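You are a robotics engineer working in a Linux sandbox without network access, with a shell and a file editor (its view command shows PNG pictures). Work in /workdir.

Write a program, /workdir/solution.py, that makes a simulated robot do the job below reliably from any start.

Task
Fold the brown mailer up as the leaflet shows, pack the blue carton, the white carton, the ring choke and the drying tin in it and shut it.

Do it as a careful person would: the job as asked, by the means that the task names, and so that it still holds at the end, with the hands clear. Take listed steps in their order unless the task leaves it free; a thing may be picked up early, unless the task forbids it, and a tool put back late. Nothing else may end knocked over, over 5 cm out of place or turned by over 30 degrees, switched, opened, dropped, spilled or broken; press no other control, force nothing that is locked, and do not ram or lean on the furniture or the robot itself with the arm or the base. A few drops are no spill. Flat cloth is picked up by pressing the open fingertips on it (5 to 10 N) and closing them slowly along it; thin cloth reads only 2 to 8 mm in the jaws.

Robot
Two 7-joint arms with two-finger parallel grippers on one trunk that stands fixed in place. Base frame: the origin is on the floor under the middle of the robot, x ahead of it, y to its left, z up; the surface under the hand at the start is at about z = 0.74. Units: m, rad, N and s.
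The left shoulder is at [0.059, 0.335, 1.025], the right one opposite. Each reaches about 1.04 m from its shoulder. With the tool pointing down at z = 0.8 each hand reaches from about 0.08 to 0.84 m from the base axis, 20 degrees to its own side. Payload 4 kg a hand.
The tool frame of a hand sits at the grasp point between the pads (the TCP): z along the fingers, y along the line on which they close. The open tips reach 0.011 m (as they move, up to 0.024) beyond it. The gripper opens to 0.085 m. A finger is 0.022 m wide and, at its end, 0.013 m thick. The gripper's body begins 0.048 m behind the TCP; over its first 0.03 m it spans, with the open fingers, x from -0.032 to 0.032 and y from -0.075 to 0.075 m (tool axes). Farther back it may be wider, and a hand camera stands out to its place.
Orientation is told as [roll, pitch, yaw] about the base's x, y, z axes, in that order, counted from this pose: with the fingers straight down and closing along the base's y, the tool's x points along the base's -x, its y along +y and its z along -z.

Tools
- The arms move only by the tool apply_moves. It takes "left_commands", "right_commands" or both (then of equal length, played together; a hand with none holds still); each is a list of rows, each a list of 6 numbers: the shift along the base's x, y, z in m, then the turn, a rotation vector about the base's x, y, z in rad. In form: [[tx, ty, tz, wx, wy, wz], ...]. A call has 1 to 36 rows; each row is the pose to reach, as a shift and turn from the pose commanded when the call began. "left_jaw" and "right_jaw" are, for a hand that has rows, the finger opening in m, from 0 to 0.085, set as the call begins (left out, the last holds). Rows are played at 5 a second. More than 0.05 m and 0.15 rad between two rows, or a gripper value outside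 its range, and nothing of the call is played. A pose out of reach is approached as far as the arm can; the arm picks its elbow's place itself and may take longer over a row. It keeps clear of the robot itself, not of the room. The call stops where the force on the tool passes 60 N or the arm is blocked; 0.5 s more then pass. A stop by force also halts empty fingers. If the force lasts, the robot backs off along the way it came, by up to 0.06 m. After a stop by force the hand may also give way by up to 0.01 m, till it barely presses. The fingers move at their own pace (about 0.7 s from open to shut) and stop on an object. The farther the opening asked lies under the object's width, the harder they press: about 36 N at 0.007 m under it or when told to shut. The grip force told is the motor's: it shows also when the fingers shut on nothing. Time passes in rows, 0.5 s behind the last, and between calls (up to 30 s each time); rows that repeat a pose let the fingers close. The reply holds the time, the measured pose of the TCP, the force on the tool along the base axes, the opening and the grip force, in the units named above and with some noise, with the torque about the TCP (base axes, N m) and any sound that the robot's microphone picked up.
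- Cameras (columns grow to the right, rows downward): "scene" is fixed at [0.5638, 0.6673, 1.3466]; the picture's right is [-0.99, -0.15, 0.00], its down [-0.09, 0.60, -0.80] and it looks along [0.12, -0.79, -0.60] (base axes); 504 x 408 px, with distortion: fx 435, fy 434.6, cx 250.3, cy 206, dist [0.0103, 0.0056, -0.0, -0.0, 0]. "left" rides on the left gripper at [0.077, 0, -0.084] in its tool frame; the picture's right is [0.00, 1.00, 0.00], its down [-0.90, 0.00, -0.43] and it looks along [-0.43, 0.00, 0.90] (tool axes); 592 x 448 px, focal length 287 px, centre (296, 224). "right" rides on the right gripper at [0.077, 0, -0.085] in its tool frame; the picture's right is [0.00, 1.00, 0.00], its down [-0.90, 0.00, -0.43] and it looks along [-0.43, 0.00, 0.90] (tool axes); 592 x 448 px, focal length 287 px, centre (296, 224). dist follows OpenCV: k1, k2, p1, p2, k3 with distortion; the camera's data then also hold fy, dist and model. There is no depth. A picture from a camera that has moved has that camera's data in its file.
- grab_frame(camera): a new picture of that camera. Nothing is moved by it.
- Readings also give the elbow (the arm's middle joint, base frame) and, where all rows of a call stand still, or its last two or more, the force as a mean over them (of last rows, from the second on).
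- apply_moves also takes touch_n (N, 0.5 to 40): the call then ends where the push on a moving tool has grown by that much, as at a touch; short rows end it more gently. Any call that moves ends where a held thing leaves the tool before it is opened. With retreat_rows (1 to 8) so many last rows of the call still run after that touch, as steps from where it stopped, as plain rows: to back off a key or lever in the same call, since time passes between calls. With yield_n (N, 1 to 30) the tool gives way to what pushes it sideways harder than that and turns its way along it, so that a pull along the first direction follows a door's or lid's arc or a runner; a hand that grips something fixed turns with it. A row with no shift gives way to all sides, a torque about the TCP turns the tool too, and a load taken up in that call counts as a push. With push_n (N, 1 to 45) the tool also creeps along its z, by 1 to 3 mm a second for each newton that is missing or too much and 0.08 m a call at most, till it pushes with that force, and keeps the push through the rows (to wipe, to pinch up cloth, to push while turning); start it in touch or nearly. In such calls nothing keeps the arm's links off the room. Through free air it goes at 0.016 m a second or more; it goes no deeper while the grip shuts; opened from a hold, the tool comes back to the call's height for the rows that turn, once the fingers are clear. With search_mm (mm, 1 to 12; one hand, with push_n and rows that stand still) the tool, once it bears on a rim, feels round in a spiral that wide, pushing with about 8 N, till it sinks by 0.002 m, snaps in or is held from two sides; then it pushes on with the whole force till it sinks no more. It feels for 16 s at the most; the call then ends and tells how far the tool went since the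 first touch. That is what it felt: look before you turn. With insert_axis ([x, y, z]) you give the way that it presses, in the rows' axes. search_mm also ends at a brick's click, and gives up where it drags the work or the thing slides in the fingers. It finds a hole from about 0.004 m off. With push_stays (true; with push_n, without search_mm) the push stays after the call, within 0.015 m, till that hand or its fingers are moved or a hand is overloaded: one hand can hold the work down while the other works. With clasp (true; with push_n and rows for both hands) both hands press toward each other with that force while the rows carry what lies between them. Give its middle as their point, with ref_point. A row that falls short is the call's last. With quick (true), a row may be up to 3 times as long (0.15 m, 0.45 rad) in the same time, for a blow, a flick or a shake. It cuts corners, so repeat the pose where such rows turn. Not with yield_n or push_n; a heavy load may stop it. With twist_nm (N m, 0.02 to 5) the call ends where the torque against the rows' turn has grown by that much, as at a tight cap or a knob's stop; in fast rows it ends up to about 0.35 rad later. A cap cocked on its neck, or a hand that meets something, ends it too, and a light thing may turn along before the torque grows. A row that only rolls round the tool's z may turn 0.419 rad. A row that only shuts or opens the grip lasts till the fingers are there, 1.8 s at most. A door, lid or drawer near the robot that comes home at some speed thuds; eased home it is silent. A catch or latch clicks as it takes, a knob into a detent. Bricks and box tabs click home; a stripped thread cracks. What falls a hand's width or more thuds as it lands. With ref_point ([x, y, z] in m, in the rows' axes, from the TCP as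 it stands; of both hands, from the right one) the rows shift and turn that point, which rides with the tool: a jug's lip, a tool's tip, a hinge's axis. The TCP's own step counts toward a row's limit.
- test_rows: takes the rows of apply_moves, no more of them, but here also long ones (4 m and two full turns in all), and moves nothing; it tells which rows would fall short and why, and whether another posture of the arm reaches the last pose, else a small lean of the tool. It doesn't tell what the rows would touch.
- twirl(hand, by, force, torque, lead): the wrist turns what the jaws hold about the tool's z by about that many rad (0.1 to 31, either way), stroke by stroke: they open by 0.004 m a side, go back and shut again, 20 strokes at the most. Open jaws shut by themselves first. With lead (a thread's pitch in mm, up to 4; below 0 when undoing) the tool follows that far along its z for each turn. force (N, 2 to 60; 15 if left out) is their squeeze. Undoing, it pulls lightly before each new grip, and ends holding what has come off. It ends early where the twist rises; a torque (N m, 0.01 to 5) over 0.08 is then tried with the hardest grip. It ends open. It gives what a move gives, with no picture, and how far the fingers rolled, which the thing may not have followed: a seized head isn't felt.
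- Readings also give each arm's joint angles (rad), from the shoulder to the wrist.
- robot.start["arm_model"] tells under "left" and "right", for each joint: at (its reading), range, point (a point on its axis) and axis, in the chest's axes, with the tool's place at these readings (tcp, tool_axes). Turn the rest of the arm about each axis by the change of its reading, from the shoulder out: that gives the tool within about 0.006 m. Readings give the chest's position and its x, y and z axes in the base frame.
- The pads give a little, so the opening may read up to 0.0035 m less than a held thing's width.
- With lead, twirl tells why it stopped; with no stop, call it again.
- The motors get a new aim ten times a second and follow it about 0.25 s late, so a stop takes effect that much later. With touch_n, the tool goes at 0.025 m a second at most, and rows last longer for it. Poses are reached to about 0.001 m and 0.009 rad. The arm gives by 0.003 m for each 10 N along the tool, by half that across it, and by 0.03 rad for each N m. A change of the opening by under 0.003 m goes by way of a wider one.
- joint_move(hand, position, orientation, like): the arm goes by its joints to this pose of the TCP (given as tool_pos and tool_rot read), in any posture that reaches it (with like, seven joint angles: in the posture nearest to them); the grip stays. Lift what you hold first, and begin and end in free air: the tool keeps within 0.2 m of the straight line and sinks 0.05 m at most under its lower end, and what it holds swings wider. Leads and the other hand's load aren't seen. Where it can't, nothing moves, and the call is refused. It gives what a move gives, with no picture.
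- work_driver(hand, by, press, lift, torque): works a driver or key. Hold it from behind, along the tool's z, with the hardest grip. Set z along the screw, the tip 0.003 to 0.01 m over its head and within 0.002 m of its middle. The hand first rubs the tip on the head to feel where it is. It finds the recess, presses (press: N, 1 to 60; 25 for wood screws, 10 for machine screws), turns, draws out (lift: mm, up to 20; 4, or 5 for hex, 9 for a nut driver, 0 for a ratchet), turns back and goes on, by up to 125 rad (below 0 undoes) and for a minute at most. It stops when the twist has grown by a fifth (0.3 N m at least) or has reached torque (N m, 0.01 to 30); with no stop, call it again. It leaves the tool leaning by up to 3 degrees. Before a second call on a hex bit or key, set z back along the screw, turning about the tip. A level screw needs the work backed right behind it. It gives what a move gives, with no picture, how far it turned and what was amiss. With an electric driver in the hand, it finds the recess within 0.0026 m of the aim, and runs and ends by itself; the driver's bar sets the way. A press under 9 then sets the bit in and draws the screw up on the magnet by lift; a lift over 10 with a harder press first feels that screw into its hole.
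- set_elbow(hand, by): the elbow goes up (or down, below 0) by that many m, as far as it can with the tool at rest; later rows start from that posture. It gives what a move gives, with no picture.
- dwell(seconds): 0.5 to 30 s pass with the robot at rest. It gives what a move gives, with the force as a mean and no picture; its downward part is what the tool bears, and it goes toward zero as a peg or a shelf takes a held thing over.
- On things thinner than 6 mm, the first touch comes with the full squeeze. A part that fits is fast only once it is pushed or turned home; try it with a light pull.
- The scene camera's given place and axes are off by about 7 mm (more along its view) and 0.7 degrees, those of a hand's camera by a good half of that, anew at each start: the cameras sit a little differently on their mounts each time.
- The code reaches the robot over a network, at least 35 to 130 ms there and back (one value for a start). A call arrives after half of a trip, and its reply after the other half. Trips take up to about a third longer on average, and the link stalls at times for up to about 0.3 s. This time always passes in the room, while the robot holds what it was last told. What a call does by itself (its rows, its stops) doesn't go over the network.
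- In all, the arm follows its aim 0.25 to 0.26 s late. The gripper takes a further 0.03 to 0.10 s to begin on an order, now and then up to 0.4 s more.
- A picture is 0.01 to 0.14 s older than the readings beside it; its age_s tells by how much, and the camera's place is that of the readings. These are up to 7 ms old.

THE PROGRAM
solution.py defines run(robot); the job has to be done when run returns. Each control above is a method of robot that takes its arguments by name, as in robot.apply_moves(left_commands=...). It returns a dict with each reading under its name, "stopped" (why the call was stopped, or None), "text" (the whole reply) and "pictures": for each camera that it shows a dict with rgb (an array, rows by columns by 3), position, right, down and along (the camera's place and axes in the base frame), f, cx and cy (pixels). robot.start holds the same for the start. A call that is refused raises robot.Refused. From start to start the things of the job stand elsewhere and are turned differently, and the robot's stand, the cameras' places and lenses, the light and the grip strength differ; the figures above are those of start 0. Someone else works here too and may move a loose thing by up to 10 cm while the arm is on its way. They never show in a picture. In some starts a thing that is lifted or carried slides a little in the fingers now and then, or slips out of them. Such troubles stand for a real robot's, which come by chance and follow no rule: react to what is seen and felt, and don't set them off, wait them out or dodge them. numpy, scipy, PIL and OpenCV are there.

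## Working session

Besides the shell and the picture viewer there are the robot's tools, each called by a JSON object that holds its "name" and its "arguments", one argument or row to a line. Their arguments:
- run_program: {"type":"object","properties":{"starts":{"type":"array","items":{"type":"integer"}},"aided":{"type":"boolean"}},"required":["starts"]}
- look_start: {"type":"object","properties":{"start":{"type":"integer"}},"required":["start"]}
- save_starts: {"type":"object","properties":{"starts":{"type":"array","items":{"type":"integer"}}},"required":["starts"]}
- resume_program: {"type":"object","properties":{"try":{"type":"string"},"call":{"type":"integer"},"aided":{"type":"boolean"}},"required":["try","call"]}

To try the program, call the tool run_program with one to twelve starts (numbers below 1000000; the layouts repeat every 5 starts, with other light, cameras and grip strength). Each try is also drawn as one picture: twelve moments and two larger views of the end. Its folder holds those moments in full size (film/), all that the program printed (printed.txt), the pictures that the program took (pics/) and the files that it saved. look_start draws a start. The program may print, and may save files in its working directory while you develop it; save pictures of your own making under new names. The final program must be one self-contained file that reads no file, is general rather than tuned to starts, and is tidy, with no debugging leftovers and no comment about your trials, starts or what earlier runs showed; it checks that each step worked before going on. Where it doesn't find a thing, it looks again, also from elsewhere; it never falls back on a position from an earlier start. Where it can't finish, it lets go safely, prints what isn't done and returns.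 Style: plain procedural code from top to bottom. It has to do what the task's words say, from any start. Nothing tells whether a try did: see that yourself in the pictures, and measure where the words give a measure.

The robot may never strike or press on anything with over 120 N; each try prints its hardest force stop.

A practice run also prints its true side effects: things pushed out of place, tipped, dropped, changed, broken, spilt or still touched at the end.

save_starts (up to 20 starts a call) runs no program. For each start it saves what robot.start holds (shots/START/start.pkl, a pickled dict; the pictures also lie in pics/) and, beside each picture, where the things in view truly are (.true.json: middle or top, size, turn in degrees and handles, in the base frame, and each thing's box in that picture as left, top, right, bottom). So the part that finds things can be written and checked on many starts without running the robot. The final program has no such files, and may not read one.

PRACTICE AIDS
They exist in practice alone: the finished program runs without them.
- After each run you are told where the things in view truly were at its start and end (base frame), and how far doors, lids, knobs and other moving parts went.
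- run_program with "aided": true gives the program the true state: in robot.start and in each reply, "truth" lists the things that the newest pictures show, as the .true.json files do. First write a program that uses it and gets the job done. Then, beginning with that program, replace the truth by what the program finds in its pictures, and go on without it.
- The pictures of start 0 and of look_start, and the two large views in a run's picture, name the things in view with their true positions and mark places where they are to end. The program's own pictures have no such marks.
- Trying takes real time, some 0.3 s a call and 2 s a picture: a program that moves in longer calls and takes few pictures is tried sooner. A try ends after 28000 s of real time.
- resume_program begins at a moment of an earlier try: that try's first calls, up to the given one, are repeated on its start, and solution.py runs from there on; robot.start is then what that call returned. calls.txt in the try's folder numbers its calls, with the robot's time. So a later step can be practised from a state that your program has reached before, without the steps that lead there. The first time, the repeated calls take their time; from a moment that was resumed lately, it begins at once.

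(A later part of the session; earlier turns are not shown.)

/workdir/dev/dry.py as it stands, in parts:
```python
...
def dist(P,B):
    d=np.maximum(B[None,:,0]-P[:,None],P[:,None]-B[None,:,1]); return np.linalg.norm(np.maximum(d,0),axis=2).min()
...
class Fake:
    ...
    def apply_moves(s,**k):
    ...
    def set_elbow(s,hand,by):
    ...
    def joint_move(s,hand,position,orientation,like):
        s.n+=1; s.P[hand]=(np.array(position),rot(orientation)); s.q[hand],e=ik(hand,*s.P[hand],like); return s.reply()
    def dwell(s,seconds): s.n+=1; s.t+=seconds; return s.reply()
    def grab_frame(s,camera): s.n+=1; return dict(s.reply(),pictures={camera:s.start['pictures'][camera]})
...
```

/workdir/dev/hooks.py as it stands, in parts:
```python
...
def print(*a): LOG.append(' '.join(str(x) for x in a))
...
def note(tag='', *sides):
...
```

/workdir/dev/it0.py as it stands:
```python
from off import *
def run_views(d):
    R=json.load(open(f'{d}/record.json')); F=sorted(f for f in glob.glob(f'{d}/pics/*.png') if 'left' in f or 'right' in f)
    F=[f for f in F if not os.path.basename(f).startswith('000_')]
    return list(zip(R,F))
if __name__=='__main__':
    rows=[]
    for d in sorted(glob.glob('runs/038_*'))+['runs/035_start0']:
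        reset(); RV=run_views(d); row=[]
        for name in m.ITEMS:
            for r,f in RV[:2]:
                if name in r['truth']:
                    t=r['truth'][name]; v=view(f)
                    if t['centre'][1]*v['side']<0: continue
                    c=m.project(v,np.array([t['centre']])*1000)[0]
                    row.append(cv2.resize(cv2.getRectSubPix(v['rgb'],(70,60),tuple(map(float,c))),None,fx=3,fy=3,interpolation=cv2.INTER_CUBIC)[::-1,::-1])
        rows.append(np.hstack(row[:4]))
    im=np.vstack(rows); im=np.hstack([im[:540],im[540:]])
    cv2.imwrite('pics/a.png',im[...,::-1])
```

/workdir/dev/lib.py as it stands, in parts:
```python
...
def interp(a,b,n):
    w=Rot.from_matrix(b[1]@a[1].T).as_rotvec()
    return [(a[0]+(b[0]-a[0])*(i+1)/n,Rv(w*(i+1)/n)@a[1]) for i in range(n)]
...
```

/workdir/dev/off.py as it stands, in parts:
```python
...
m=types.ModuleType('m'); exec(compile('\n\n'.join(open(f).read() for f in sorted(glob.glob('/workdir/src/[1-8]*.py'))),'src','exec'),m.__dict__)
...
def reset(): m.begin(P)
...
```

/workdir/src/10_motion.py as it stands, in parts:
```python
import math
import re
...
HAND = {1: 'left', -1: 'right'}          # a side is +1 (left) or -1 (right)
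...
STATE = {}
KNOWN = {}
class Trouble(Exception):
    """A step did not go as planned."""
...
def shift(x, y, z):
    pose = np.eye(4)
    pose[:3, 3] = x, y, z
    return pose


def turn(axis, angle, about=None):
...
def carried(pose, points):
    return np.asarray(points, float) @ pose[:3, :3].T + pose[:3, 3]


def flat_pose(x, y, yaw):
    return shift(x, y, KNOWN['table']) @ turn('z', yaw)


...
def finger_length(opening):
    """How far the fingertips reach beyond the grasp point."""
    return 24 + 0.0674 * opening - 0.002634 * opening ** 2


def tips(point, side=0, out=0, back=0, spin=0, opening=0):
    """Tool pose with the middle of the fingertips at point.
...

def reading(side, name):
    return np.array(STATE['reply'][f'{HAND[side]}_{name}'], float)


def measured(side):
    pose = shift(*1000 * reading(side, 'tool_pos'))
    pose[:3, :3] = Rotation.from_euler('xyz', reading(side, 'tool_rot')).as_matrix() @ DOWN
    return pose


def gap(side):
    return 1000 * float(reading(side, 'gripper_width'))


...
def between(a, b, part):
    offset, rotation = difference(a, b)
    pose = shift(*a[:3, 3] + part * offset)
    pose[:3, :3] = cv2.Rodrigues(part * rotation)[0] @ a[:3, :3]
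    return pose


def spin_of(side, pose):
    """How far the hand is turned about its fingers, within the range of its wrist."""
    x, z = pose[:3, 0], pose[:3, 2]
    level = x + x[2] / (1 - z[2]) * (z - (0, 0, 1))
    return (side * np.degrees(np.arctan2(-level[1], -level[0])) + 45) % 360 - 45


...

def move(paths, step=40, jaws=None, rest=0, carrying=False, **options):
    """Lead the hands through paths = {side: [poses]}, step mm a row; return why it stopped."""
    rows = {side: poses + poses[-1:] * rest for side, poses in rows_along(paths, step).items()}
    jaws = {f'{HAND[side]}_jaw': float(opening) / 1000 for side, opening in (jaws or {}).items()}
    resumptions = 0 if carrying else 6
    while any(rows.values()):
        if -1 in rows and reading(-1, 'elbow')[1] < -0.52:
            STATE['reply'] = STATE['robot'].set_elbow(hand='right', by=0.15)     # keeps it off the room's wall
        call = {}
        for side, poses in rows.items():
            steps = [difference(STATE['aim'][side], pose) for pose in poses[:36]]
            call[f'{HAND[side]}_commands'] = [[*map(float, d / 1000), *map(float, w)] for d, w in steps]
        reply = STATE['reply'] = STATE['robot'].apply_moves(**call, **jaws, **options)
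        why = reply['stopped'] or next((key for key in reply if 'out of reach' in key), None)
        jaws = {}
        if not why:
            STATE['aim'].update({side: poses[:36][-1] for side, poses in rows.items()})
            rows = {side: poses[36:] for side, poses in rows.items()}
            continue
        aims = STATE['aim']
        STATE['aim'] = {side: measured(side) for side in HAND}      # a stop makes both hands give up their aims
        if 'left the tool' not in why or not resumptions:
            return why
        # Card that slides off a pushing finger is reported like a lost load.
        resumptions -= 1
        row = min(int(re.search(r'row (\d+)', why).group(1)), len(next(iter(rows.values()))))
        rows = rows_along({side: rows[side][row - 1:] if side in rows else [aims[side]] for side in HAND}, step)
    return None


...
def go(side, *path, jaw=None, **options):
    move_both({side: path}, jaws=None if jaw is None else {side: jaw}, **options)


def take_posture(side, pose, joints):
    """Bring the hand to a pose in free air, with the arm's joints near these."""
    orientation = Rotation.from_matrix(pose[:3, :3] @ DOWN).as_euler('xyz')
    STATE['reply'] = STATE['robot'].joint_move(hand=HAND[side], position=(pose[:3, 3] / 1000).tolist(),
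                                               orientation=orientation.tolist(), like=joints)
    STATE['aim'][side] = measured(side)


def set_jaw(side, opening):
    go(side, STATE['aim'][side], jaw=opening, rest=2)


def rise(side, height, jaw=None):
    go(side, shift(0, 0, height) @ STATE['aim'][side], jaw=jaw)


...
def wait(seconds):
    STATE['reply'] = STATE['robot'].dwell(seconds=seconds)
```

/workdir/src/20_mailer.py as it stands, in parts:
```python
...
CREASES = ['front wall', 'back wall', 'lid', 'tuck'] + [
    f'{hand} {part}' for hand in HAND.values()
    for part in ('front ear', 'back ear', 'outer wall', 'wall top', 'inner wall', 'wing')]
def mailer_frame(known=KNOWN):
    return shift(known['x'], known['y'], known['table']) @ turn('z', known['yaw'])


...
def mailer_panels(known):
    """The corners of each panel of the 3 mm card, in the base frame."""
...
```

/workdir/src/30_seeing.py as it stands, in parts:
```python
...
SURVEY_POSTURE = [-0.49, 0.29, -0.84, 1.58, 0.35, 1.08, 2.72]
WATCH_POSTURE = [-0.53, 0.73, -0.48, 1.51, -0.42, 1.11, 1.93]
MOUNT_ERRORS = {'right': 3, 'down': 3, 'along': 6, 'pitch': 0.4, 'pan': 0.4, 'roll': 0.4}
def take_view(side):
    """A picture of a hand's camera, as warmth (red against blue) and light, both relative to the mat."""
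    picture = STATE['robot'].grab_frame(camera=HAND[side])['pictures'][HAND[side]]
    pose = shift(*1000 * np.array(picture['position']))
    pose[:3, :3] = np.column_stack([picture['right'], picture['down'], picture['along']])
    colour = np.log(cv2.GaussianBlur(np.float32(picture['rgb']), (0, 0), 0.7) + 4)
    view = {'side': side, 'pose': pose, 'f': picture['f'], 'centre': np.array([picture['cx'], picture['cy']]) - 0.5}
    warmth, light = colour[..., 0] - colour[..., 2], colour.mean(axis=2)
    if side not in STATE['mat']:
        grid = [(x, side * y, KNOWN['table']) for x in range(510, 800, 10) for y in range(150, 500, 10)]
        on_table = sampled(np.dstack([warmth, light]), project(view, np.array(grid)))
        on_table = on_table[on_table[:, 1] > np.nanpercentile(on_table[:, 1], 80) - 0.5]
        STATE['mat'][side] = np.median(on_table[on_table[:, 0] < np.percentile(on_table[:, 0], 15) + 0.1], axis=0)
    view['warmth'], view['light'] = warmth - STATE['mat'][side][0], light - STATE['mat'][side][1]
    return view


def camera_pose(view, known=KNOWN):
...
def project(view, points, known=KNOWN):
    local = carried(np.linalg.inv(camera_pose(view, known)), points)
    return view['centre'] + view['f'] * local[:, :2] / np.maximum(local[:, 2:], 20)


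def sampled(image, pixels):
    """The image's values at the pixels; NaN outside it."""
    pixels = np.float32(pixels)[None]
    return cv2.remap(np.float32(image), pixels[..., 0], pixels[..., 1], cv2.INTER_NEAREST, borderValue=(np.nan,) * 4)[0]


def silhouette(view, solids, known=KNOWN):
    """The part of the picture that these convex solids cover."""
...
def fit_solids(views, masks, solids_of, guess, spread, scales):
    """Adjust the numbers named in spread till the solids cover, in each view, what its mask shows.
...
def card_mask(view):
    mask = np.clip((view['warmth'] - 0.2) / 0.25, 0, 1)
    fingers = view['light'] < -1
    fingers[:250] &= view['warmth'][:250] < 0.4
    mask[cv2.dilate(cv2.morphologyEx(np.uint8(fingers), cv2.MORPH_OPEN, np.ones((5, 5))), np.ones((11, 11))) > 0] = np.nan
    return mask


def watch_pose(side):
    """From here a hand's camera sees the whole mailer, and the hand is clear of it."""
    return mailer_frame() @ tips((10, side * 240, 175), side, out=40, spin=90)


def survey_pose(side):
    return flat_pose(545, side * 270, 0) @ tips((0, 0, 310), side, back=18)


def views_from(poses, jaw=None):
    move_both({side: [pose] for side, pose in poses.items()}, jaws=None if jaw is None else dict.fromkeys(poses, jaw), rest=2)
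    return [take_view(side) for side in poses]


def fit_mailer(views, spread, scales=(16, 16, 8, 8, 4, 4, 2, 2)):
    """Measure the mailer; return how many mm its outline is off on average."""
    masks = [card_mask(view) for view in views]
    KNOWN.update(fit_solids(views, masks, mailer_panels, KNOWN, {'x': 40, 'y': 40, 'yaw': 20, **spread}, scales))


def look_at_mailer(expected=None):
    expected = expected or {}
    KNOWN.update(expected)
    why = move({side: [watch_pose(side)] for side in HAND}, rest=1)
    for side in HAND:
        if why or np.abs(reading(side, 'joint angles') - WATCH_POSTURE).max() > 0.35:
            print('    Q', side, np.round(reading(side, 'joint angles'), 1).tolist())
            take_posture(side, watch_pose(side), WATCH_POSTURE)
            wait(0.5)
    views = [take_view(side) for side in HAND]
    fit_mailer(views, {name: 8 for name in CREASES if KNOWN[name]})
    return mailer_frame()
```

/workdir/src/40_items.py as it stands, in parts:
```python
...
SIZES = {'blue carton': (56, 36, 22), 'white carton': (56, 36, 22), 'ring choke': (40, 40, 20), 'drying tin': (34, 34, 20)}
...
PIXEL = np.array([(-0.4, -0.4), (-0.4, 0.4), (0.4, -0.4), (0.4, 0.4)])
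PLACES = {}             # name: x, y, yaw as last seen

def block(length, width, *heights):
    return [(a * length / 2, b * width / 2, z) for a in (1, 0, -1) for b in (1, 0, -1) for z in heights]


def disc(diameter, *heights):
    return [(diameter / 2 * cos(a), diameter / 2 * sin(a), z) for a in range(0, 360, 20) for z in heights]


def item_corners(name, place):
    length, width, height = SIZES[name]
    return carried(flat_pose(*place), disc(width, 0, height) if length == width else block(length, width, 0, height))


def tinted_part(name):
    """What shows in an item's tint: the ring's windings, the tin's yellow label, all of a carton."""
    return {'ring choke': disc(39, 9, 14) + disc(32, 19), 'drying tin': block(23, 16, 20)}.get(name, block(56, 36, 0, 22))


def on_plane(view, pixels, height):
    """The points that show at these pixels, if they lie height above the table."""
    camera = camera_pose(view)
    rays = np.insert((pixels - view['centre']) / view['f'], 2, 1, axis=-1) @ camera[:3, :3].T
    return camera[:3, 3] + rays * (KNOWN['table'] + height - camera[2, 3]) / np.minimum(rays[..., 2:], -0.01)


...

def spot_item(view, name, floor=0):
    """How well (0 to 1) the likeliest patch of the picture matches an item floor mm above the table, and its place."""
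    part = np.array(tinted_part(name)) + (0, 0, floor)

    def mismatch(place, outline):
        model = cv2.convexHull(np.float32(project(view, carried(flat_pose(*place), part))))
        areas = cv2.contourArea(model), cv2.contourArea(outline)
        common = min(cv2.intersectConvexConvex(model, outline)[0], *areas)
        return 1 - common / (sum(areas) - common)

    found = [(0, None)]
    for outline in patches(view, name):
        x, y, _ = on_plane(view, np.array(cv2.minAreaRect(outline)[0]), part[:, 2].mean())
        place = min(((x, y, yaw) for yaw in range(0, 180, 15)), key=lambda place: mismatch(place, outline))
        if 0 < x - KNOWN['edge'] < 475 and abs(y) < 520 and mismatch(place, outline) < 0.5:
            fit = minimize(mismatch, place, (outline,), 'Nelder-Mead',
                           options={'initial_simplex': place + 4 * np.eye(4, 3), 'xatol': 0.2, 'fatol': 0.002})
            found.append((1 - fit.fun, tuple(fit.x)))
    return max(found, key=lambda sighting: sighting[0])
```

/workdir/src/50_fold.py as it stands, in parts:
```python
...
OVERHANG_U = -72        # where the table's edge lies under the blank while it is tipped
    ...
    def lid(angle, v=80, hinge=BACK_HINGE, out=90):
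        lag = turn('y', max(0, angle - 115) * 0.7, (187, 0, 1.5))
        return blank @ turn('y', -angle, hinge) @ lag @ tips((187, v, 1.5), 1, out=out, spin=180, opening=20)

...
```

```bash
cd /workdir && grep -h SURVEY runs/03[58]_start*/printed.txt | grep -o "'table': [0-9.]*" | tr '\n' ' '; python3 - <<'EOF'
s=open('/workdir/src/30_seeing.py').read()
a=s.index("def watch_pose")
s=s[:a]+'''def watch_pose(side):
    """From here a hand's camera sees the whole mailer, and the hand is clear of it."""
    return mailer_frame() @ tips((10, side * 240, 175), side, out=40, spin=90)


def survey_pose(side):
    """From here a hand's camera sees its half of the table."""
    return flat_pose(545, side * 270, 0) @ tips((0, 0, 310), side, back=18)


def views_from(pose_of, posture=None, jaw=None):
    """A view from each hand at pose_of(side), with the arms' joints near this posture."""
    why = move({side: [pose_of(side)] for side in HAND}, jaws=jaw and dict.fromkeys(HAND, jaw), rest=2)
    for side in HAND:
        if posture and (why or np.abs(reading(side, 'joint angles') - posture).max() > 0.35):
            take_posture(side, pose_of(side), posture)
            wait(0.5)
    return [take_view(side) for side in HAND]


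def misfit(views, known):
    """Which part of the pixels along the mailer's outline, as known, disagrees with the views."""
    errors = []
    for view in views:
        model = silhouette(view, mailer_panels(known), known)
        outline = cv2.morphologyEx(model, cv2.MORPH_GRADIENT, np.ones((17, 17))) > 0
        errors += [np.abs(model - view['card'])[outline]]
    return np.nan_to_num(np.nanmean(np.concatenate(errors)), nan=1)


def wrong_pixels(views, known):
    return sum(np.nansum(np.abs(silhouette(view, mailer_panels(known), known) - view['card'])) for view in views)


def fit_mailer(views, guess, spread, scales=(16, 16, 8, 8, 4, 4, 2, 2)):
    masks = [view['card'] for view in views]
    return fit_solids(views, masks, mailer_panels, guess, {'x': 40, 'y': 40, 'yaw': 20, **spread}, scales)


def search_mailer(views):
    """Find the mailer wherever it lies within a hand's width or two of where it was."""
    for x, y, yaw in [(0, 0, 0), (0, 0, 30), (0, 0, -30), (90, 0, 0), (0, 90, 0), (0, -90, 0), (0, 0, 60), (0, 0, -60)]:
        guess = {**KNOWN, 'x': KNOWN['x'] + x, 'y': KNOWN['y'] + y, 'yaw': KNOWN['yaw'] + yaw}
        found = fit_mailer(views, guess, {'x': 100, 'y': 100, 'yaw': 40}, (48, 48, 48, 32, 32, 32, 16, 16, 8, 8, 4))
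        if misfit(views, found) < 0.3:
            KNOWN.update(found)
            return


def measure_mailer(views, expected):
    """Fit the mailer to the views.  A crease that was just folded may stand at any angle up to the expected one."""
    spread = {name: 8 if name in expected or name.endswith(('front wall', 'back wall')) else 3
              for name in CREASES if (KNOWN[name] or name in expected) and name not in STATE['locked']}
    known = {**KNOWN, **expected}
    for _ in range(2):
        for name in expected:
            angles = [known[name], *range(0, int(expected[name]) + 1, 10)]
            costs = [wrong_pixels(views, {**known, name: angle}) + 300 * (angle != known[name]) for angle in angles]
            known[name] = angles[np.argmin(costs)]
        known = fit_mailer(views, known, spread)
    return known


def look_at_mailer(expected):
    """Measure where the mailer lies and how its creases stand; look from higher up if it is not where it was."""
    for _ in range(3):
        views = views_from(watch_pose, WATCH_POSTURE)
        known = measure_mailer(views, expected)
        if misfit(views, known) < 0.25:
            KNOWN.update(known)
            return views
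        KNOWN.update({name: known[name] for name in expected})
        search_mailer(views_from(survey_pose, SURVEY_POSTURE))
    raise Trouble('the mailer cannot be made out')


def find_edge(views):
    """Where the mat ends toward the robot: there the warmth of the room gives way to that of the mat."""
    xs = np.arange(400, 560, 0.5)
    edges = []
    for view in views:
        lines = np.array([sampled(view['warmth'], project(view, [(x, view['side'] * y, KNOWN['table']) for x in xs])) for y in range(60, 400, 6)])
        profile = np.nanmedian(np.where(lines < 0.4, lines, np.nan), axis=0)
        edges.append(xs[4 + np.nan_to_num(profile[:-8] - profile[8:]).argmax()])
    return np.median(edges) - 2
'''
s=s.replace("""    view['warmth'], view['light'] = warmth - STATE['mat'][side][0], light - STATE['mat'][side][1]
    return view
""","""    view['warmth'], view['light'] = warmth - STATE['mat'][side][0], light - STATE['mat'][side][1]
    view['card'] = card_mask(view)
    return view
""")
open('/workdir/src/30_seeing.py','w').write(s)
s=open('/workdir/src/80_job.py').read()
s=s.replace("mat={})","mat={}, locked=set())")
open('/workdir/src/80_job.py','w').write(s)
EOF
cat > dev/lk.py <<'EOF'
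"""replay recorded looks without truth"""
from it0 import *
cv2.setNumThreads(1)
NAMES = {'front wall': 'FW', 'back wall': 'BW', 'lid': 'L', 'tuck': 'TF'}
for _h in ('left', 'right'):
    for _p, _s in (('front ear', 'FE'), ('back ear', 'BE'), ('outer wall', 'OW'), ('wall top', 'WT'), ('inner wall', 'IW'), ('wing', 'LW')): NAMES[f'{_h} {_p}'] = _h[0].upper() + _s
def seated(h): return {'front wall':88,'back wall':87,f'{h} outer wall': 89.5, f'{h} wall top': 92, f'{h} inner wall': 88,f'{h} front ear':89.5,f'{h} back ear':89.5}
SEQ=[{'back wall':76,'lid':1},{'front wall':74},{'left front ear':84,'left back ear':80},{'right front ear':84,'right back ear':82},{'right outer wall':45,'right wall top':4,'right inner wall':1},seated('right'),seated('left'),{},{'right wing':86},{'left wing':86},{'lid':90,'tuck':89}]
for d in sys.argv[1:]:
    reset(); RV=run_views(d); V=[view(f) for r,f in RV[:6]]; print('==',d); t0=time.time()
    m.search_mailer(V[:2]); a=m.misfit(V[:2],m.KNOWN)
    m.KNOWN.update(m.fit_mailer(V,m.KNOWN,{'table':20,**{(s,n):z for s in m.HAND for n,z in m.MOUNT_ERRORS.items()}},(8,8,4,4,2,2)))
    print('survey misfit',round(a,2),round(m.misfit(V,m.KNOWN),2),'table',round(m.KNOWN['table'],1),'edge',m.find_edge(V[:4]),round(time.time()-t0,1))
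    seq=list(SEQ)
    for i in range(6,len(RV)-1):
        (r,f),(r2,f2)=RV[i],RV[i+1]
        if not(r['side']==1 and r2['side']==-1 and r2['call']==r['call']+1): continue
        T={**r['truth'],**r2['truth']}; K={(eval(k) if k[0]=='(' else k):x for k,x in r['known'].items()}
        if K['back wall']==0: m.KNOWN.update({k:K[k] for k in('x','y','yaw')}); ex={}
        else: ex=seq.pop(0)
        W=[view(f),view(f2)]; t0=time.time(); k=m.measure_mailer(W,ex); m.KNOWN.update(k); t=T.get('brown mailer')
        e=[k['x']-t['centre'][0]*1000,k['y']-t['centre'][1]*1000,k['yaw']-t['yaw']-90] if t else [9]*3
        print(os.path.basename(f)[:3],f"q={m.misfit(W,k):.2f} {time.time()-t0:.0f}s",np.round(e,1),' '.join(f"{s}={k[n]:.0f}"+(f"({T[s]['now']:.0f})" if s in T else '') for n,s in NAMES.items() if n in ex or (n.endswith(('front wall','back wall')) and k[n]) or (s in T and abs(T[s]['now']-k[n])>7)))
        for h in ('left','right'):
            if f'{h} wall top' in ex and ex[f'{h} wall top']>50 and k[f'{h} outer wall']>80:
                S=seated(h); m.KNOWN.update(S); m.STATE['locked']|={n for n in S if h in n}
EOF
export OMP_NUM_THREADS=1 OPENBLAS_NUM_THREADS=1; (timeout 550 python3 -W ignore dev/lk.py runs/038_start{1,2} runs/035_start1 > /tmp/a.txt &  timeout 550 python3 -W ignore dev/lk.py runs/038_start{0,3,4} > /tmp/b.txt; wait); echo; cat /tmp/a.txt /tmp/b.txt | cut -c1-190
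```

```text
'table': 740.0 'table': 739.6 'table': 740.0 'table': 739.5 'table': 740.1 'table': 739.9 'table': 739.8 'table': 739.9 'table': 739.6 'table': 740.0 
== runs/038_start1
survey misfit 0.1 0.05 table 739.8 edge 481.75 4.1
042 q=0.05 1s [ 0.3 -0.3  0.4] 
053 q=0.06 1s [ 0.5 -0.4  0.1] 
063 q=0.06 1s [-0.2 -0.9  0.3] 
073 q=0.06 1s [ 0.2 -0.6  0.4] 
096 q=0.07 1s [-0.4 -0.6 -0.1] BW=78 L=2
117 q=0.07 1s [ 1.  -0.6  0.1] FW=73 BW=75
142 q=0.06 2s [ 0.3 -0.7 -0.1] FW=72 BW=64 LFE=84(84) LBE=77(78)
170 q=0.06 2s [ 0.7 -0.1 -0.3] FW=72 BW=61 RFE=87(82) RBE=82(81)
191 q=0.06 2s [ 0.2 -0.8 -0.4] FW=73 BW=65 ROW=43(43) RWT=-1(1) RIW=6(1)
230 q=0.07 3s [ 0.9 -0.4  0.3] FW=87 BW=89 RFE=88 RBE=88(90) ROW=104(90) RWT=92(85) RIW=88
273 q=0.06 3s [ 0.2 -0.2  0.5] FW=88 BW=88 LFE=90 LBE=90(90) LOW=110(90) LWT=92(94) LIW=88(86)
336 q=0.07 2s [ 0.8 -0.6  0.4] FW=88 BW=88
354 q=0.07 1s [ 0.5 -0.7 -0.3] FW=88 BW=88 RLW=86(87)
371 q=0.06 2s [0.3 0.3 0.4] FW=88 BW=88 LLW=86(87)
400 q=0.07 3s [ 0.1 -0.2  0.4] FW=88(88) BW=91(91) L=90(91) TF=89(88)
== runs/038_start2
survey misfit 0.09 0.06 table 739.9 edge 479.25 4.0
019 q=0.05 1s [-0.7 -0.4 -0.2] 
029 q=0.06 1s [-1.   0.   0.2] 
039 q=0.06 1s [-1.5  0.4  0.5] 
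049 q=0.06 1s [-1.4  0.2  0. ] 
073 q=0.06 1s [-1.9  0.2  0.4] BW=77 L=3
097 q=0.07 2s [-0.1 -0.5  0.5] FW=73 BW=74
123 q=0.07 2s [-0.3 -0.8  0.8] FW=72 BW=69 LFE=84(84) LBE=79(80)
151 q=0.07 3s [-0.6 -0.4  0.4] FW=72 BW=67 RFE=84(85) RBE=82(83)
175 q=0.06 2s [-0.3 -0.9  0.6] FW=73 BW=69 ROW=44(45) RWT=7(4) RIW=1(1)
217 q=0.06 3s [-0.2  0.3  0.7] FW=89 BW=90 LFE=84(77) RFE=90 RBE=90(90) ROW=92(90) RWT=92(70) RIW=88(108)
261 q=0.12 3s [-0.4 -2.1  0.1] FW=87 BW=87 LFE=90(90) LBE=90(90) LOW=85(90) LWT=92(87) LIW=88 ROW=90(52) RWT=92(52) RIW=88(64)
324 q=0.12 1s [-1.2 -1.5  0.1] FW=87 BW=87 RBE=90(82) ROW=90(49) RWT=92(50) RIW=88(60)
342 q=0.12 1s [-0.2 -2.5 -0.8] FW=87 BW=88 ROW=90(50) RWT=92(54) RIW=88(63) RLW=86(87)
360 q=0.13 1s [-1.5 -3.4 -0.1] FW=88 BW=87 LLW=86(87) ROW=90(50) RWT=92(54) RIW=88(63)
389 q=0.47 2s [ 9.9 43.8 -0.1] FW=69(88) BW=87(84) L=45(-2) TF=15(101) RIW=88(68)
== runs/035_start1
survey misfit 0.1 0.05 table 739.7 edge 481.0 4.0
042 q=0.04 1s [ 0.4 -0.5  0.5] 
053 q=0.06 1s [ 0.4 -0.3 -0.1] 
062 q=0.06 1s [ 0.3 -0.6  0. ] 
071 q=0.06 1s [ 0.5 -0.4  0.1] 
095 q=0.07 1s [-0.5 -0.3  0.4] BW=78 L=2
117 q=0.07 1s [ 1.  -0.7  0.4] FW=73 BW=75
142 q=0.07 2s [ 0.7 -0.6 -0.3] FW=72 BW=78 LFE=81(83) LBE=8(8)
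172 q=0.07 2s [0.7 0.1 0.6] FW=71 BW=79 RFE=87(82) RBE=11(11)
193 q=0.06 2s [ 0.5 -0.  -0.2] FW=73 BW=60 RBE=30(55) ROW=38(39) RWT=7(3) RIW=-2(1)
== runs/038_start0
survey misfit 0.12 0.05 table 739.9 edge 481.0 3.7
031 q=0.05 1s [ 0.3  0.5 -0.1] 
041 q=0.06 1s [ 0.7 -0.3  0.3] 
050 q=0.06 1s [-0.1 -0.2  0.2] 
074 q=0.06 1s [-0.3 -0.2  0.6] BW=78 L=2
097 q=0.06 1s [ 0.2 -0.1  0.1] FW=72 BW=75
123 q=0.06 2s [ 0.9 -0.1  0.4] FW=72 BW=65 LFE=84(82) LBE=80(78)
149 q=0.06 2s [ 0.   0.4 -0.2] FW=71 BW=62 RFE=84(84) RBE=82(82)
170 q=0.05 2s [0.5 0.4 0.4] FW=73 BW=68 ROW=44(44) RWT=-0(3) RIW=6(1)
208 q=0.05 3s [0.1 0.2 0.3] FW=88 BW=90 LFE=84(76) RFE=90 RBE=90(90) ROW=101(90) RWT=92(70) RIW=88(109)
251 q=0.05 3s [ 1.  -0.1  0.1] FW=87 BW=88 LFE=90 LBE=90(90) LOW=89(90) LWT=92(88) LIW=88(92) RWT=92(70) RIW=88(106)
314 q=0.06 2s [ 0.4  0.2 -0.1] FW=87 BW=88 RWT=92(70) RIW=88(106)
332 q=0.10 2s [ 0.6 -1.7  0.3] FW=88 BW=87 ROW=90(51) RWT=92(53) RIW=88(64) RLW=86(87)
350 q=0.10 1s [-0.1 -1.5 -0.9] FW=88 BW=87 LLW=86(86) ROW=90(51) RWT=92(53) RIW=88(64)
== runs/038_start3
survey misfit 0.1 0.04 table 739.5 edge 481.0 3.7
043 q=0.04 1s [ 0.5  1.  -0.3] 
053 q=0.05 1s [ 0.7 -0.1 -0. ] 
063 q=0.05 1s [0.2 0.4 0.3] 
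087 q=0.06 1s [-0.3  0.3  0.3] BW=78 L=2
110 q=0.06 1s [0.9 0.5 0. ] FW=73 BW=75
135 q=0.05 2s [ 0.3  0.8 -0.2] FW=72 BW=64 LFE=84(84) LBE=83(78)
163 q=0.05 2s [ 0.8  1.3 -0.3] FW=71 BW=65 RFE=83(84) RBE=82(83)
182 q=0.05 2s [ 0.4  1.1 -0.5] FW=73 BW=67 ROW=45(45) RWT=1(4) RIW=5(1)
221 q=0.05 3s [ 0.8  1.9 -0.5] FW=89 BW=89 LFE=84(77) LBE=83(73) RFE=90 RBE=90(90) ROW=95(90) RWT=92(70) RIW=88(108)
265 q=0.11 3s [ 1.4 -0.4 -0.2] FW=87 BW=89 LFE=90 LBE=90(90) LOW=86(90) LWT=92(88) LIW=88(91) ROW=90(51) RWT=92(51) RIW=88(64)
== runs/038_start4
survey misfit 0.05 0.04 table 740.0 edge 480.75 3.7
023 q=0.04 1s [1.  0.4 0.3] 
035 q=0.06 1s [ 0.9  0.3 -0.6] 
044 q=0.06 1s [ 0.7  0.2 -0.5] 
054 q=0.06 1s [ 0.4  0.2 -0.5] 
078 q=0.06 1s [-0.1 -0.5  0.2] BW=78 L=3
101 q=0.07 1s [ 0.7 -0.2  0.2] FW=73 BW=75
126 q=0.06 2s [ 1.  -0.7 -0.1] FW=72 BW=69 LFE=85(83) LBE=79(81)
152 q=0.06 2s [ 1.2 -0.5 -0.1] FW=71 BW=67 RFE=89(85) RBE=82(82)
176 q=0.06 2s [ 1.5 -0.3 -0.4] FW=73 BW=68 ROW=45(45) RWT=1(5) RIW=6(1)
217 q=0.06 3s [1.3 0.4 0.5] FW=89 BW=90 LFE=86(78) RFE=90 RBE=90(90) ROW=90(90) RWT=92(93) RIW=88
260 q=0.07 3s [-0.2  0.2  0.5] FW=88 BW=88 LFE=90 LBE=90(90) LOW=91(90) LWT=92(94) LIW=88(86)
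```

```bash
cd /workdir && cp -r src /tmp/src_old && python3 - <<'EOF'
import re
def edit(f,*pairs):
    s=open(f).read()
    for a,b in pairs:
        assert a in s,(f,a)
        s=s.replace(a,b)
    open(f,'w').write(s)
edit('src/10_motion.py',
("def reading(side, name):","""def order(control, **arguments):
    \"\"\"Call one of the robot's controls; keep its reply and count the clicks that it heard.\"\"\"
    try:
        STATE['reply'] = getattr(STATE['robot'], control)(**arguments)
    except STATE['robot'].Refused as refusal:
        raise Trouble(f'{control} was refused: {refusal}')
    STATE['clicks'] += str(STATE['reply'].get('heard')).count('click')
    return STATE['reply']


def reading(side, name):"""),
("def move(paths, step=40, jaws=None, rest=0, carrying=False, **options):","def move(paths, step=40, jaws=None, rest=0, **options):"),
("resumptions = 0 if carrying else 6","resumptions = 6"),
("STATE['reply'] = STATE['robot'].set_elbow(hand='right', by=0.15) ","order('set_elbow', hand='right', by=0.15) "),
("reply = STATE['reply'] = STATE['robot'].apply_moves(**call, **jaws, **options)","reply = order('apply_moves', **call, **jaws, **options)"),
("""    STATE['reply'] = STATE['robot'].joint_move(hand=HAND[side], position=(pose[:3, 3] / 1000).tolist(),
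                                               orientation=orientation.tolist(), like=joints)""",
"""    order('joint_move', hand=HAND[side], position=(pose[:3, 3] / 1000).tolist(), orientation=orientation.tolist(), like=joints)"""),
("STATE['reply'] = STATE['robot'].dwell(seconds=seconds)","order('dwell', seconds=seconds)"),
)
edit('src/30_seeing.py',
("STATE['robot'].grab_frame(camera=HAND[side])","order('grab_frame', camera=HAND[side])"),
("def views_from(",'''def far_pose(side):
    """From here a hand's camera looks down on the far part of the table."""
    return flat_pose(730, side * 280, 0) @ tips((0, 0, 210), side, back=25, spin=180)


def views_from('''),
('''    """Find the mailer wherever it lies within a hand's width or two of where it was."""''','''    """Find the mailer in these views, starting from one rough guess after another; tell whether it was found."""'''),
("""            KNOWN.update(found)
            return
""","""            KNOWN.update(found)
            return True
    return False
"""),
("if (KNOWN[name] or name in expected) and name not in STATE['locked']}","if name in expected or (KNOWN[name] and name not in STATE['locked'])}"),
("if misfit(views, known) < 0.25:","if misfit(views, known) < 0.2:"),
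)
edit('src/40_items.py',
("""def item_corners(name, place):
    length, width, height = SIZES[name]
    return carried(flat_pose(*place), disc(width, 0, height) if length == width else block(length, width, 0, height))
""",'''def in_box(place):
    u, v, _ = carried(np.linalg.inv(mailer_frame()), (*place[:2], 0))
    return KNOWN['left outer wall'] > 80 and abs(u) < 59 and abs(v) < 95


def item_frame(place):
    """The frame under an item at this place: on the table, on the box's bottom or on a packed item."""
    stacked = any(math.dist(place[:2], other[:2]) < 28 for other in PACKED.values())
    return flat_pose(*place) @ shift(0, 0, in_box(place) * (24 if stacked else 3))


def item_corners(name, place):
    length, width, height = SIZES[name]
    return carried(item_frame(place), disc(width, 0, height) if length == width else block(length, width, 0, height))
'''),
("PLACES = {}             # name: x, y, yaw as last seen","PLACES = {}             # x, y and yaw of each item that is still to be packed, as last seen\nPACKED = {}             # the same for the packed ones"),
("""def spot_item(view, name, floor=0):
    \"\"\"How well (0 to 1) the likeliest patch of the picture matches an item floor mm above the table, and its place.\"\"\"
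    part = np.array(tinted_part(name)) + (0, 0, floor)

    def mismatch(place, outline):""","""def spot_item(view, name):
    \"\"\"How well (0 to 1) the likeliest patch of the picture matches an item, and the item's place.\"\"\"
    def mismatch(place, outline, part):"""),
("""        x, y, _ = on_plane(view, np.array(cv2.minAreaRect(outline)[0]), part[:, 2].mean())
        place = min(((x, y, yaw) for yaw in range(0, 180, 15)), key=lambda place: mismatch(place, outline))
        if 0 < x - KNOWN['edge'] < 475 and abs(y) < 520 and mismatch(place, outline) < 0.5:
            fit = minimize(mismatch, place, (outline,), 'Nelder-Mead',""","""        middle = np.array(cv2.minAreaRect(outline)[0])
        floor = item_frame((*on_plane(view, middle, 20)[:2], 0))[2, 3] - KNOWN['table']
        part = np.array(tinted_part(name)) + (0, 0, floor)
        x, y, _ = on_plane(view, middle, part[:, 2].mean())
        place = min(((x, y, yaw) for yaw in range(0, 180, 15)), key=lambda place: mismatch(place, outline, part))
        if 0 < x - KNOWN['edge'] < 475 and abs(y) < 520 and mismatch(place, outline, part) < 0.5:
            fit = minimize(mismatch, place, (outline, part), 'Nelder-Mead',"""),
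)
open('src/40_items.py','a').write('''

def sight_items(views, names, least=0.75):
    """Note the places of the items that these views show; return the names of the others."""
    missing = []
    for name in names:
        match, place = max((spot_item(view, name) for view in views), key=lambda sighting: sighting[0])
        if match > least:
            PLACES[name] = place
        else:
            missing.append(name)
    return missing


def route(side, goal, height):
    """Poses that lead to above the goal by way of the mailer's side, clear of its walls and its lid."""
    box = mailer_frame()
    legs = []
    for pose in STATE['aim'][side], goal:
        _, v, z = carried(np.linalg.inv(box) @ pose, (0, 0, 22))
        stations = [side * v] + [station for station in (150, 190, 265) if station > side * v]
        lifts = [max(height, 90 * (station < 170), z) - z for station in stations]
        legs.append([shift(*box[:3, :3] @ (0, side * station - v, lift)) @ pose for station, lift in zip(stations, lifts)])
    return legs[0] + legs[1][::-1]


def view_into_box(side):
    above = mailer_frame() @ tips((5, 0, 110), side, back=12)
    near = np.linalg.norm((STATE['aim'][side] - above)[:2, 3]) < 80
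    go(side, *([] if near else route(side, above, 110)), above, jaw=85, rest=2)
    view = take_view(side)
    go(side, *route(side, watch_pose(side), 125)[:4])
    return view


def find_items(names):
    """Look for these items from one place after another."""
    for pose_of, posture in (survey_pose, SURVEY_POSTURE), (far_pose, None), (watch_pose, WATCH_POSTURE):
        if names:
            names = sight_items(views_from(pose_of, posture, 85), names)
    if names and KNOWN['left outer wall'] > 80:
        names = sight_items([view_into_box(1)], names, 0.55)
    if names:
        raise Trouble(f'the {names[0]} is nowhere to be seen')
''')
EOF
cat > src/60_pack.py <<'EOF'
# ----------------------------------------------------------------- packing

# Where in the box (u, v) each item is set down, and how far the hand leans back there to keep off the lid.
BERTHS = {'blue carton': (4, -25, 12), 'white carton': (4, 25, 12), 'ring choke': (-18, 0, 8), 'drying tin': (28, 0, 22)}
ANY_LEAN = 0, 15, -15, -30, -45         # below 0 the camera is on the upper side of the hand
# What the card and the hands sweep over while the mailer is folded: from u, to u, and half the width.
CARD_ZONES = (-127, 125, 160), (-70, 70, 232), (125, 295, 146)
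HAND_ZONES = (-130, 60, 290), (60, 120, 240), (120, 240, 190)


def obstacles_around(name, place):
    """Points of the mailer and of the other items that stand up near this place."""
    solids = mailer_panels(KNOWN) + [item_corners(other, at) for other, at in {**PLACES, **PACKED}.items() if other != name]
    points = np.vstack([(part * solid[:, None] + (1 - part) * solid).reshape(-1, 3) for solid in solids for part in np.arange(0, 0.55, 0.1)])
    points = points[(points[:, 2] > KNOWN['table'] + 5) & (np.linalg.norm(points[:, :2] - place[:2], axis=1) < 250)]
    return np.vstack([np.unique(points // 4, axis=0) * 4 + 2, (0, 0, 0)])


def clearance(pose, opening, obstacles):
    """About how near the hand in this pose comes to the obstacles."""
    tip = finger_length(opening)
    root = tip - np.interp(opening, (0, 45, 85), (25, 34, 44))
    parts = np.array([((-11, opening / 2, root), (11, opening / 2 + 14, tip)),
                      ((-20, 0, -80), (20, np.interp(opening, (0, 45, 85), (41, 61, 80)), root)),
                      ((-58, 0, -165), (95, 46, -78)), ((-42, 0, -330), (42, 42, -165))])
    points = carried(np.linalg.inv(pose), obstacles)[:, None]
    points[..., 1] = abs(points[..., 1])
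    return np.linalg.norm(np.maximum(np.maximum(parts[:, 0] - points, points - parts[:, 1]), 0), axis=2).min()


def in_reach(side, pose):
    wrist = carried(pose, (0, 0, -311)) - (59, side * 335, 1025)
    return max(np.linalg.norm(wrist), np.linalg.norm(wrist + (0, 0, 120))) < 715 and -15 < spin_of(side, pose) < 314


def choose_grip(name, place, leans, lengthwise=False):
    """The handiest way to take an item: the side, the tool's pose in the item's frame and the width; or None."""
    length, width, _ = SIZES[name]
    turns = [(angle, width) for angle in range(0, 360, 15 if length == width else 180)]
    turns += [(90, length), (270, length)] if lengthwise and length != width else []
    obstacles = obstacles_around(name, place)
    options = []
    for side, (angle, span), lean in itertools.product(HAND, turns, leans):
        grip = turn('z', angle) @ tips((0, 0, 8), side, back=lean, opening=span)
        pose = item_frame(place) @ grip
        if side * place[1] > -80 and in_reach(side, pose):
            room = min(clearance(pose, span + 16, obstacles), 12)
            if room > 1:
                cost = abs(spin_of(side, pose) - 20) / 10 + abs(lean) - 3 * room - side * place[1] / 10
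                options.append((cost, side, grip, span))
    return min(options, key=lambda option: option[0])[1:] if options else None


def holds(side, width):
    return abs(gap(side) - width) < 4.5


def pick(name, leans, lengthwise=False):
    """Look at an item from close by and take it; return what choose_grip does."""
    choice = choose_grip(name, PLACES[name], leans, lengthwise)
    if not choice:
        raise Trouble(f'no hand can get at the {name}')
    side, grip, width = choice
    x, y, yaw = PLACES[name]
    hover = item_frame(PLACES[name]) @ grip @ shift(0, 0, -105)
    go(side, *route(side, hover, 125), hover, jaw=85, rest=2)
    if sight_items([take_view(side)], [name]) or math.dist((x, y), PLACES[name][:2]) > 25:
        raise Trouble(f'the {name} is not where it was')
    turned = (PLACES[name][2] - yaw + 90) % 180 - 90 if 'carton' in name else 0
    PLACES[name] = *PLACES[name][:2], yaw + turned
    pose = item_frame(PLACES[name]) @ grip
    go(side, pose @ shift(0, 0, -40), jaw=width + 16, rest=1)
    if move({side: [pose]}, step=5, rest=1, touch_n=8):
        raise Trouble(f'a finger met something on its way to the {name}')
    go(side, pose, jaw=width - 10, rest=3)
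    note('picked ' + name, side)
    if not holds(side, width):
        raise Trouble(f'the fingers missed the {name}')
    return choice


def deliver(name, side, width, goal):
    """Carry the held item low over the table and set it down; if it does not get there, bring it back."""
    origin = STATE['aim'][side]
    for target in goal, origin:
        why = move({side: route(side, target, 43)}, step=25)
        if not holds(side, width):
            raise Trouble(f'the {name} slipped out of the fingers')
        if not why:
            move({side: [shift(0, 0, -4) @ target]}, step=4, touch_n=6)
            if (measured(side) - target)[2, 3] < 28:
                break
    note('down', side)
    held = holds(side, width)
    set_jaw(side, width + 6)
    rise(side, 90)
    if target is origin or not held:
        raise Trouble(f'the {name} did not get to its place')


def work_frame():
    return flat_pose(KNOWN['edge'] - OVERHANG_U, 0, 0)


def in_the_way(name, place):
    """Whether an item lies where the card or the hands are going to pass."""
    goal = mailer_frame() if KNOWN['front wall'] > 20 else work_frame()
    zones = [(between(mailer_frame(), goal, part), zone) for part in (0, 0.5, 1) for zone in CARD_ZONES]
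    for frame, (low, high, half) in zones + [(goal, zone) for zone in HAND_ZONES]:
        u, v, _ = carried(np.linalg.inv(frame), item_corners(name, place)).T
        if ((low < u) & (u < high) & (abs(v) < half)).any():
            return True
    return False


def can_be_packed(name, place):
    return choose_grip(name, place, [BERTHS[name][2]]) is not None


def free_place(name, side, grip, width):
    """The nearest place out of the way where this hand can put the item and from where it can be packed."""
    x, y, yaw = PLACES[name]
    spots = [(KNOWN['edge'] + a, side * b) for a in range(60, 280, 20) for b in range(220, 440, 20)]
    for spot in sorted(spots, key=lambda spot: math.dist(spot, (x, y))):
        if all(math.dist(spot, place[:2]) > 95 for other, place in PLACES.items() if other != name):
            for place in [(*spot, yaw + twist) for twist in (0, 30, -30, 60, -60, 90, -90)]:
                near = [(spot[0] + a, spot[1] + b, place[2]) for a in (-12, 12) for b in (-12, 12)]
                pose = item_frame(place) @ grip
                if (in_reach(side, pose) and not any(in_the_way(name, at) for at in near)
                        and clearance(pose, width + 6, obstacles_around(name, place)) > 8
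                        and can_be_packed(name, (spot[0] + 20, *place[1:]))):
                    return place
    return x, y, yaw


def put_aside(name):
    side, grip, width = pick(name, ANY_LEAN, lengthwise=True)
    place = free_place(name, side, grip, width)
    deliver(name, side, width, item_frame(place) @ grip)
    PLACES[name] = place


def clear_space():
    for name in list(PLACES):
        if in_the_way(name, PLACES[name]):
            put_aside(name)


def put_in_box(name):
    if in_box(PLACES[name]) or not can_be_packed(name, PLACES[name]):
        put_aside(name)
    u, v, lean = BERTHS[name]
    side, _, width = pick(name, [lean])
    berth = mailer_frame() @ shift(u, v, 3)
    deliver(name, side, width, berth @ tips((0, 0, 8), side, back=lean, opening=width))
    PLACES[name] = *berth[:2, 3], KNOWN['yaw']
    if v:
        push_aside(name, side)
    return side


def push_aside(name, side):
    """Push a carton toward its side wall with a fingertip; that leaves the middle for the round items."""
    def finger(v, z):
        return box @ tips((min(u + 3, 15), toward * v, z), side, back=12)

    box, toward = mailer_frame(), np.sign(BERTHS[name][1])
    u, v, _ = carried(np.linalg.inv(box), item_corners(name, PLACES[name])).T
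    u, start = u.mean(), (toward * v).min() - 21
    go(side, finger(start, 90), finger(start, 40), jaw=0, rest=1)
    if move({side: [finger(start, 9)]}, step=5, touch_n=8):
        raise Trouble(f'a finger met something beside the {name}')
    move({side: [finger(26, 9)]}, step=6, rest=1)
    note('pushed', side)
    go(side, finger(20, 12), finger(10, 90))


def pack_item(name):
    """Put an item in the box and see that it lies clear of where the lid's flaps go."""
    side = 1 if PLACES[name][1] > KNOWN['y'] else -1
    if not in_box(PLACES[name]):
        side = put_in_box(name)
    view = view_into_box(side)
    if sight_items([view], [name], 0.55) or misfit([view], KNOWN) > 0.3 or not in_box(PLACES[name]):
        raise Trouble(f'the {name} does not show in the box')
    u, v, _ = carried(np.linalg.inv(mailer_frame()), item_corners(name, PLACES[name])).T
    toward = np.sign(BERTHS[name][1])
    blocks_flaps = u.min() < -50 or abs(v).max() > 84
    blocks_middle = toward and (toward * v).min() < 28
    if (blocks_flaps or blocks_middle) and choose_grip(name, PLACES[name], ANY_LEAN, lengthwise=True):
        put_in_box(name)
        return pack_item(name)
    if blocks_middle and (toward * v).min() > -25:
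        go(side, *route(side, mailer_frame() @ tips((5, 0, 110), side, back=12), 110))
        push_aside(name, side)
        sight_items([view_into_box(side)], [name], 0.55)
    PACKED[name] = PLACES.pop(name)
EOF
sed -i 's/^import math$/import itertools\nimport math/' src/10_motion.py
```

```text
(no output)
```

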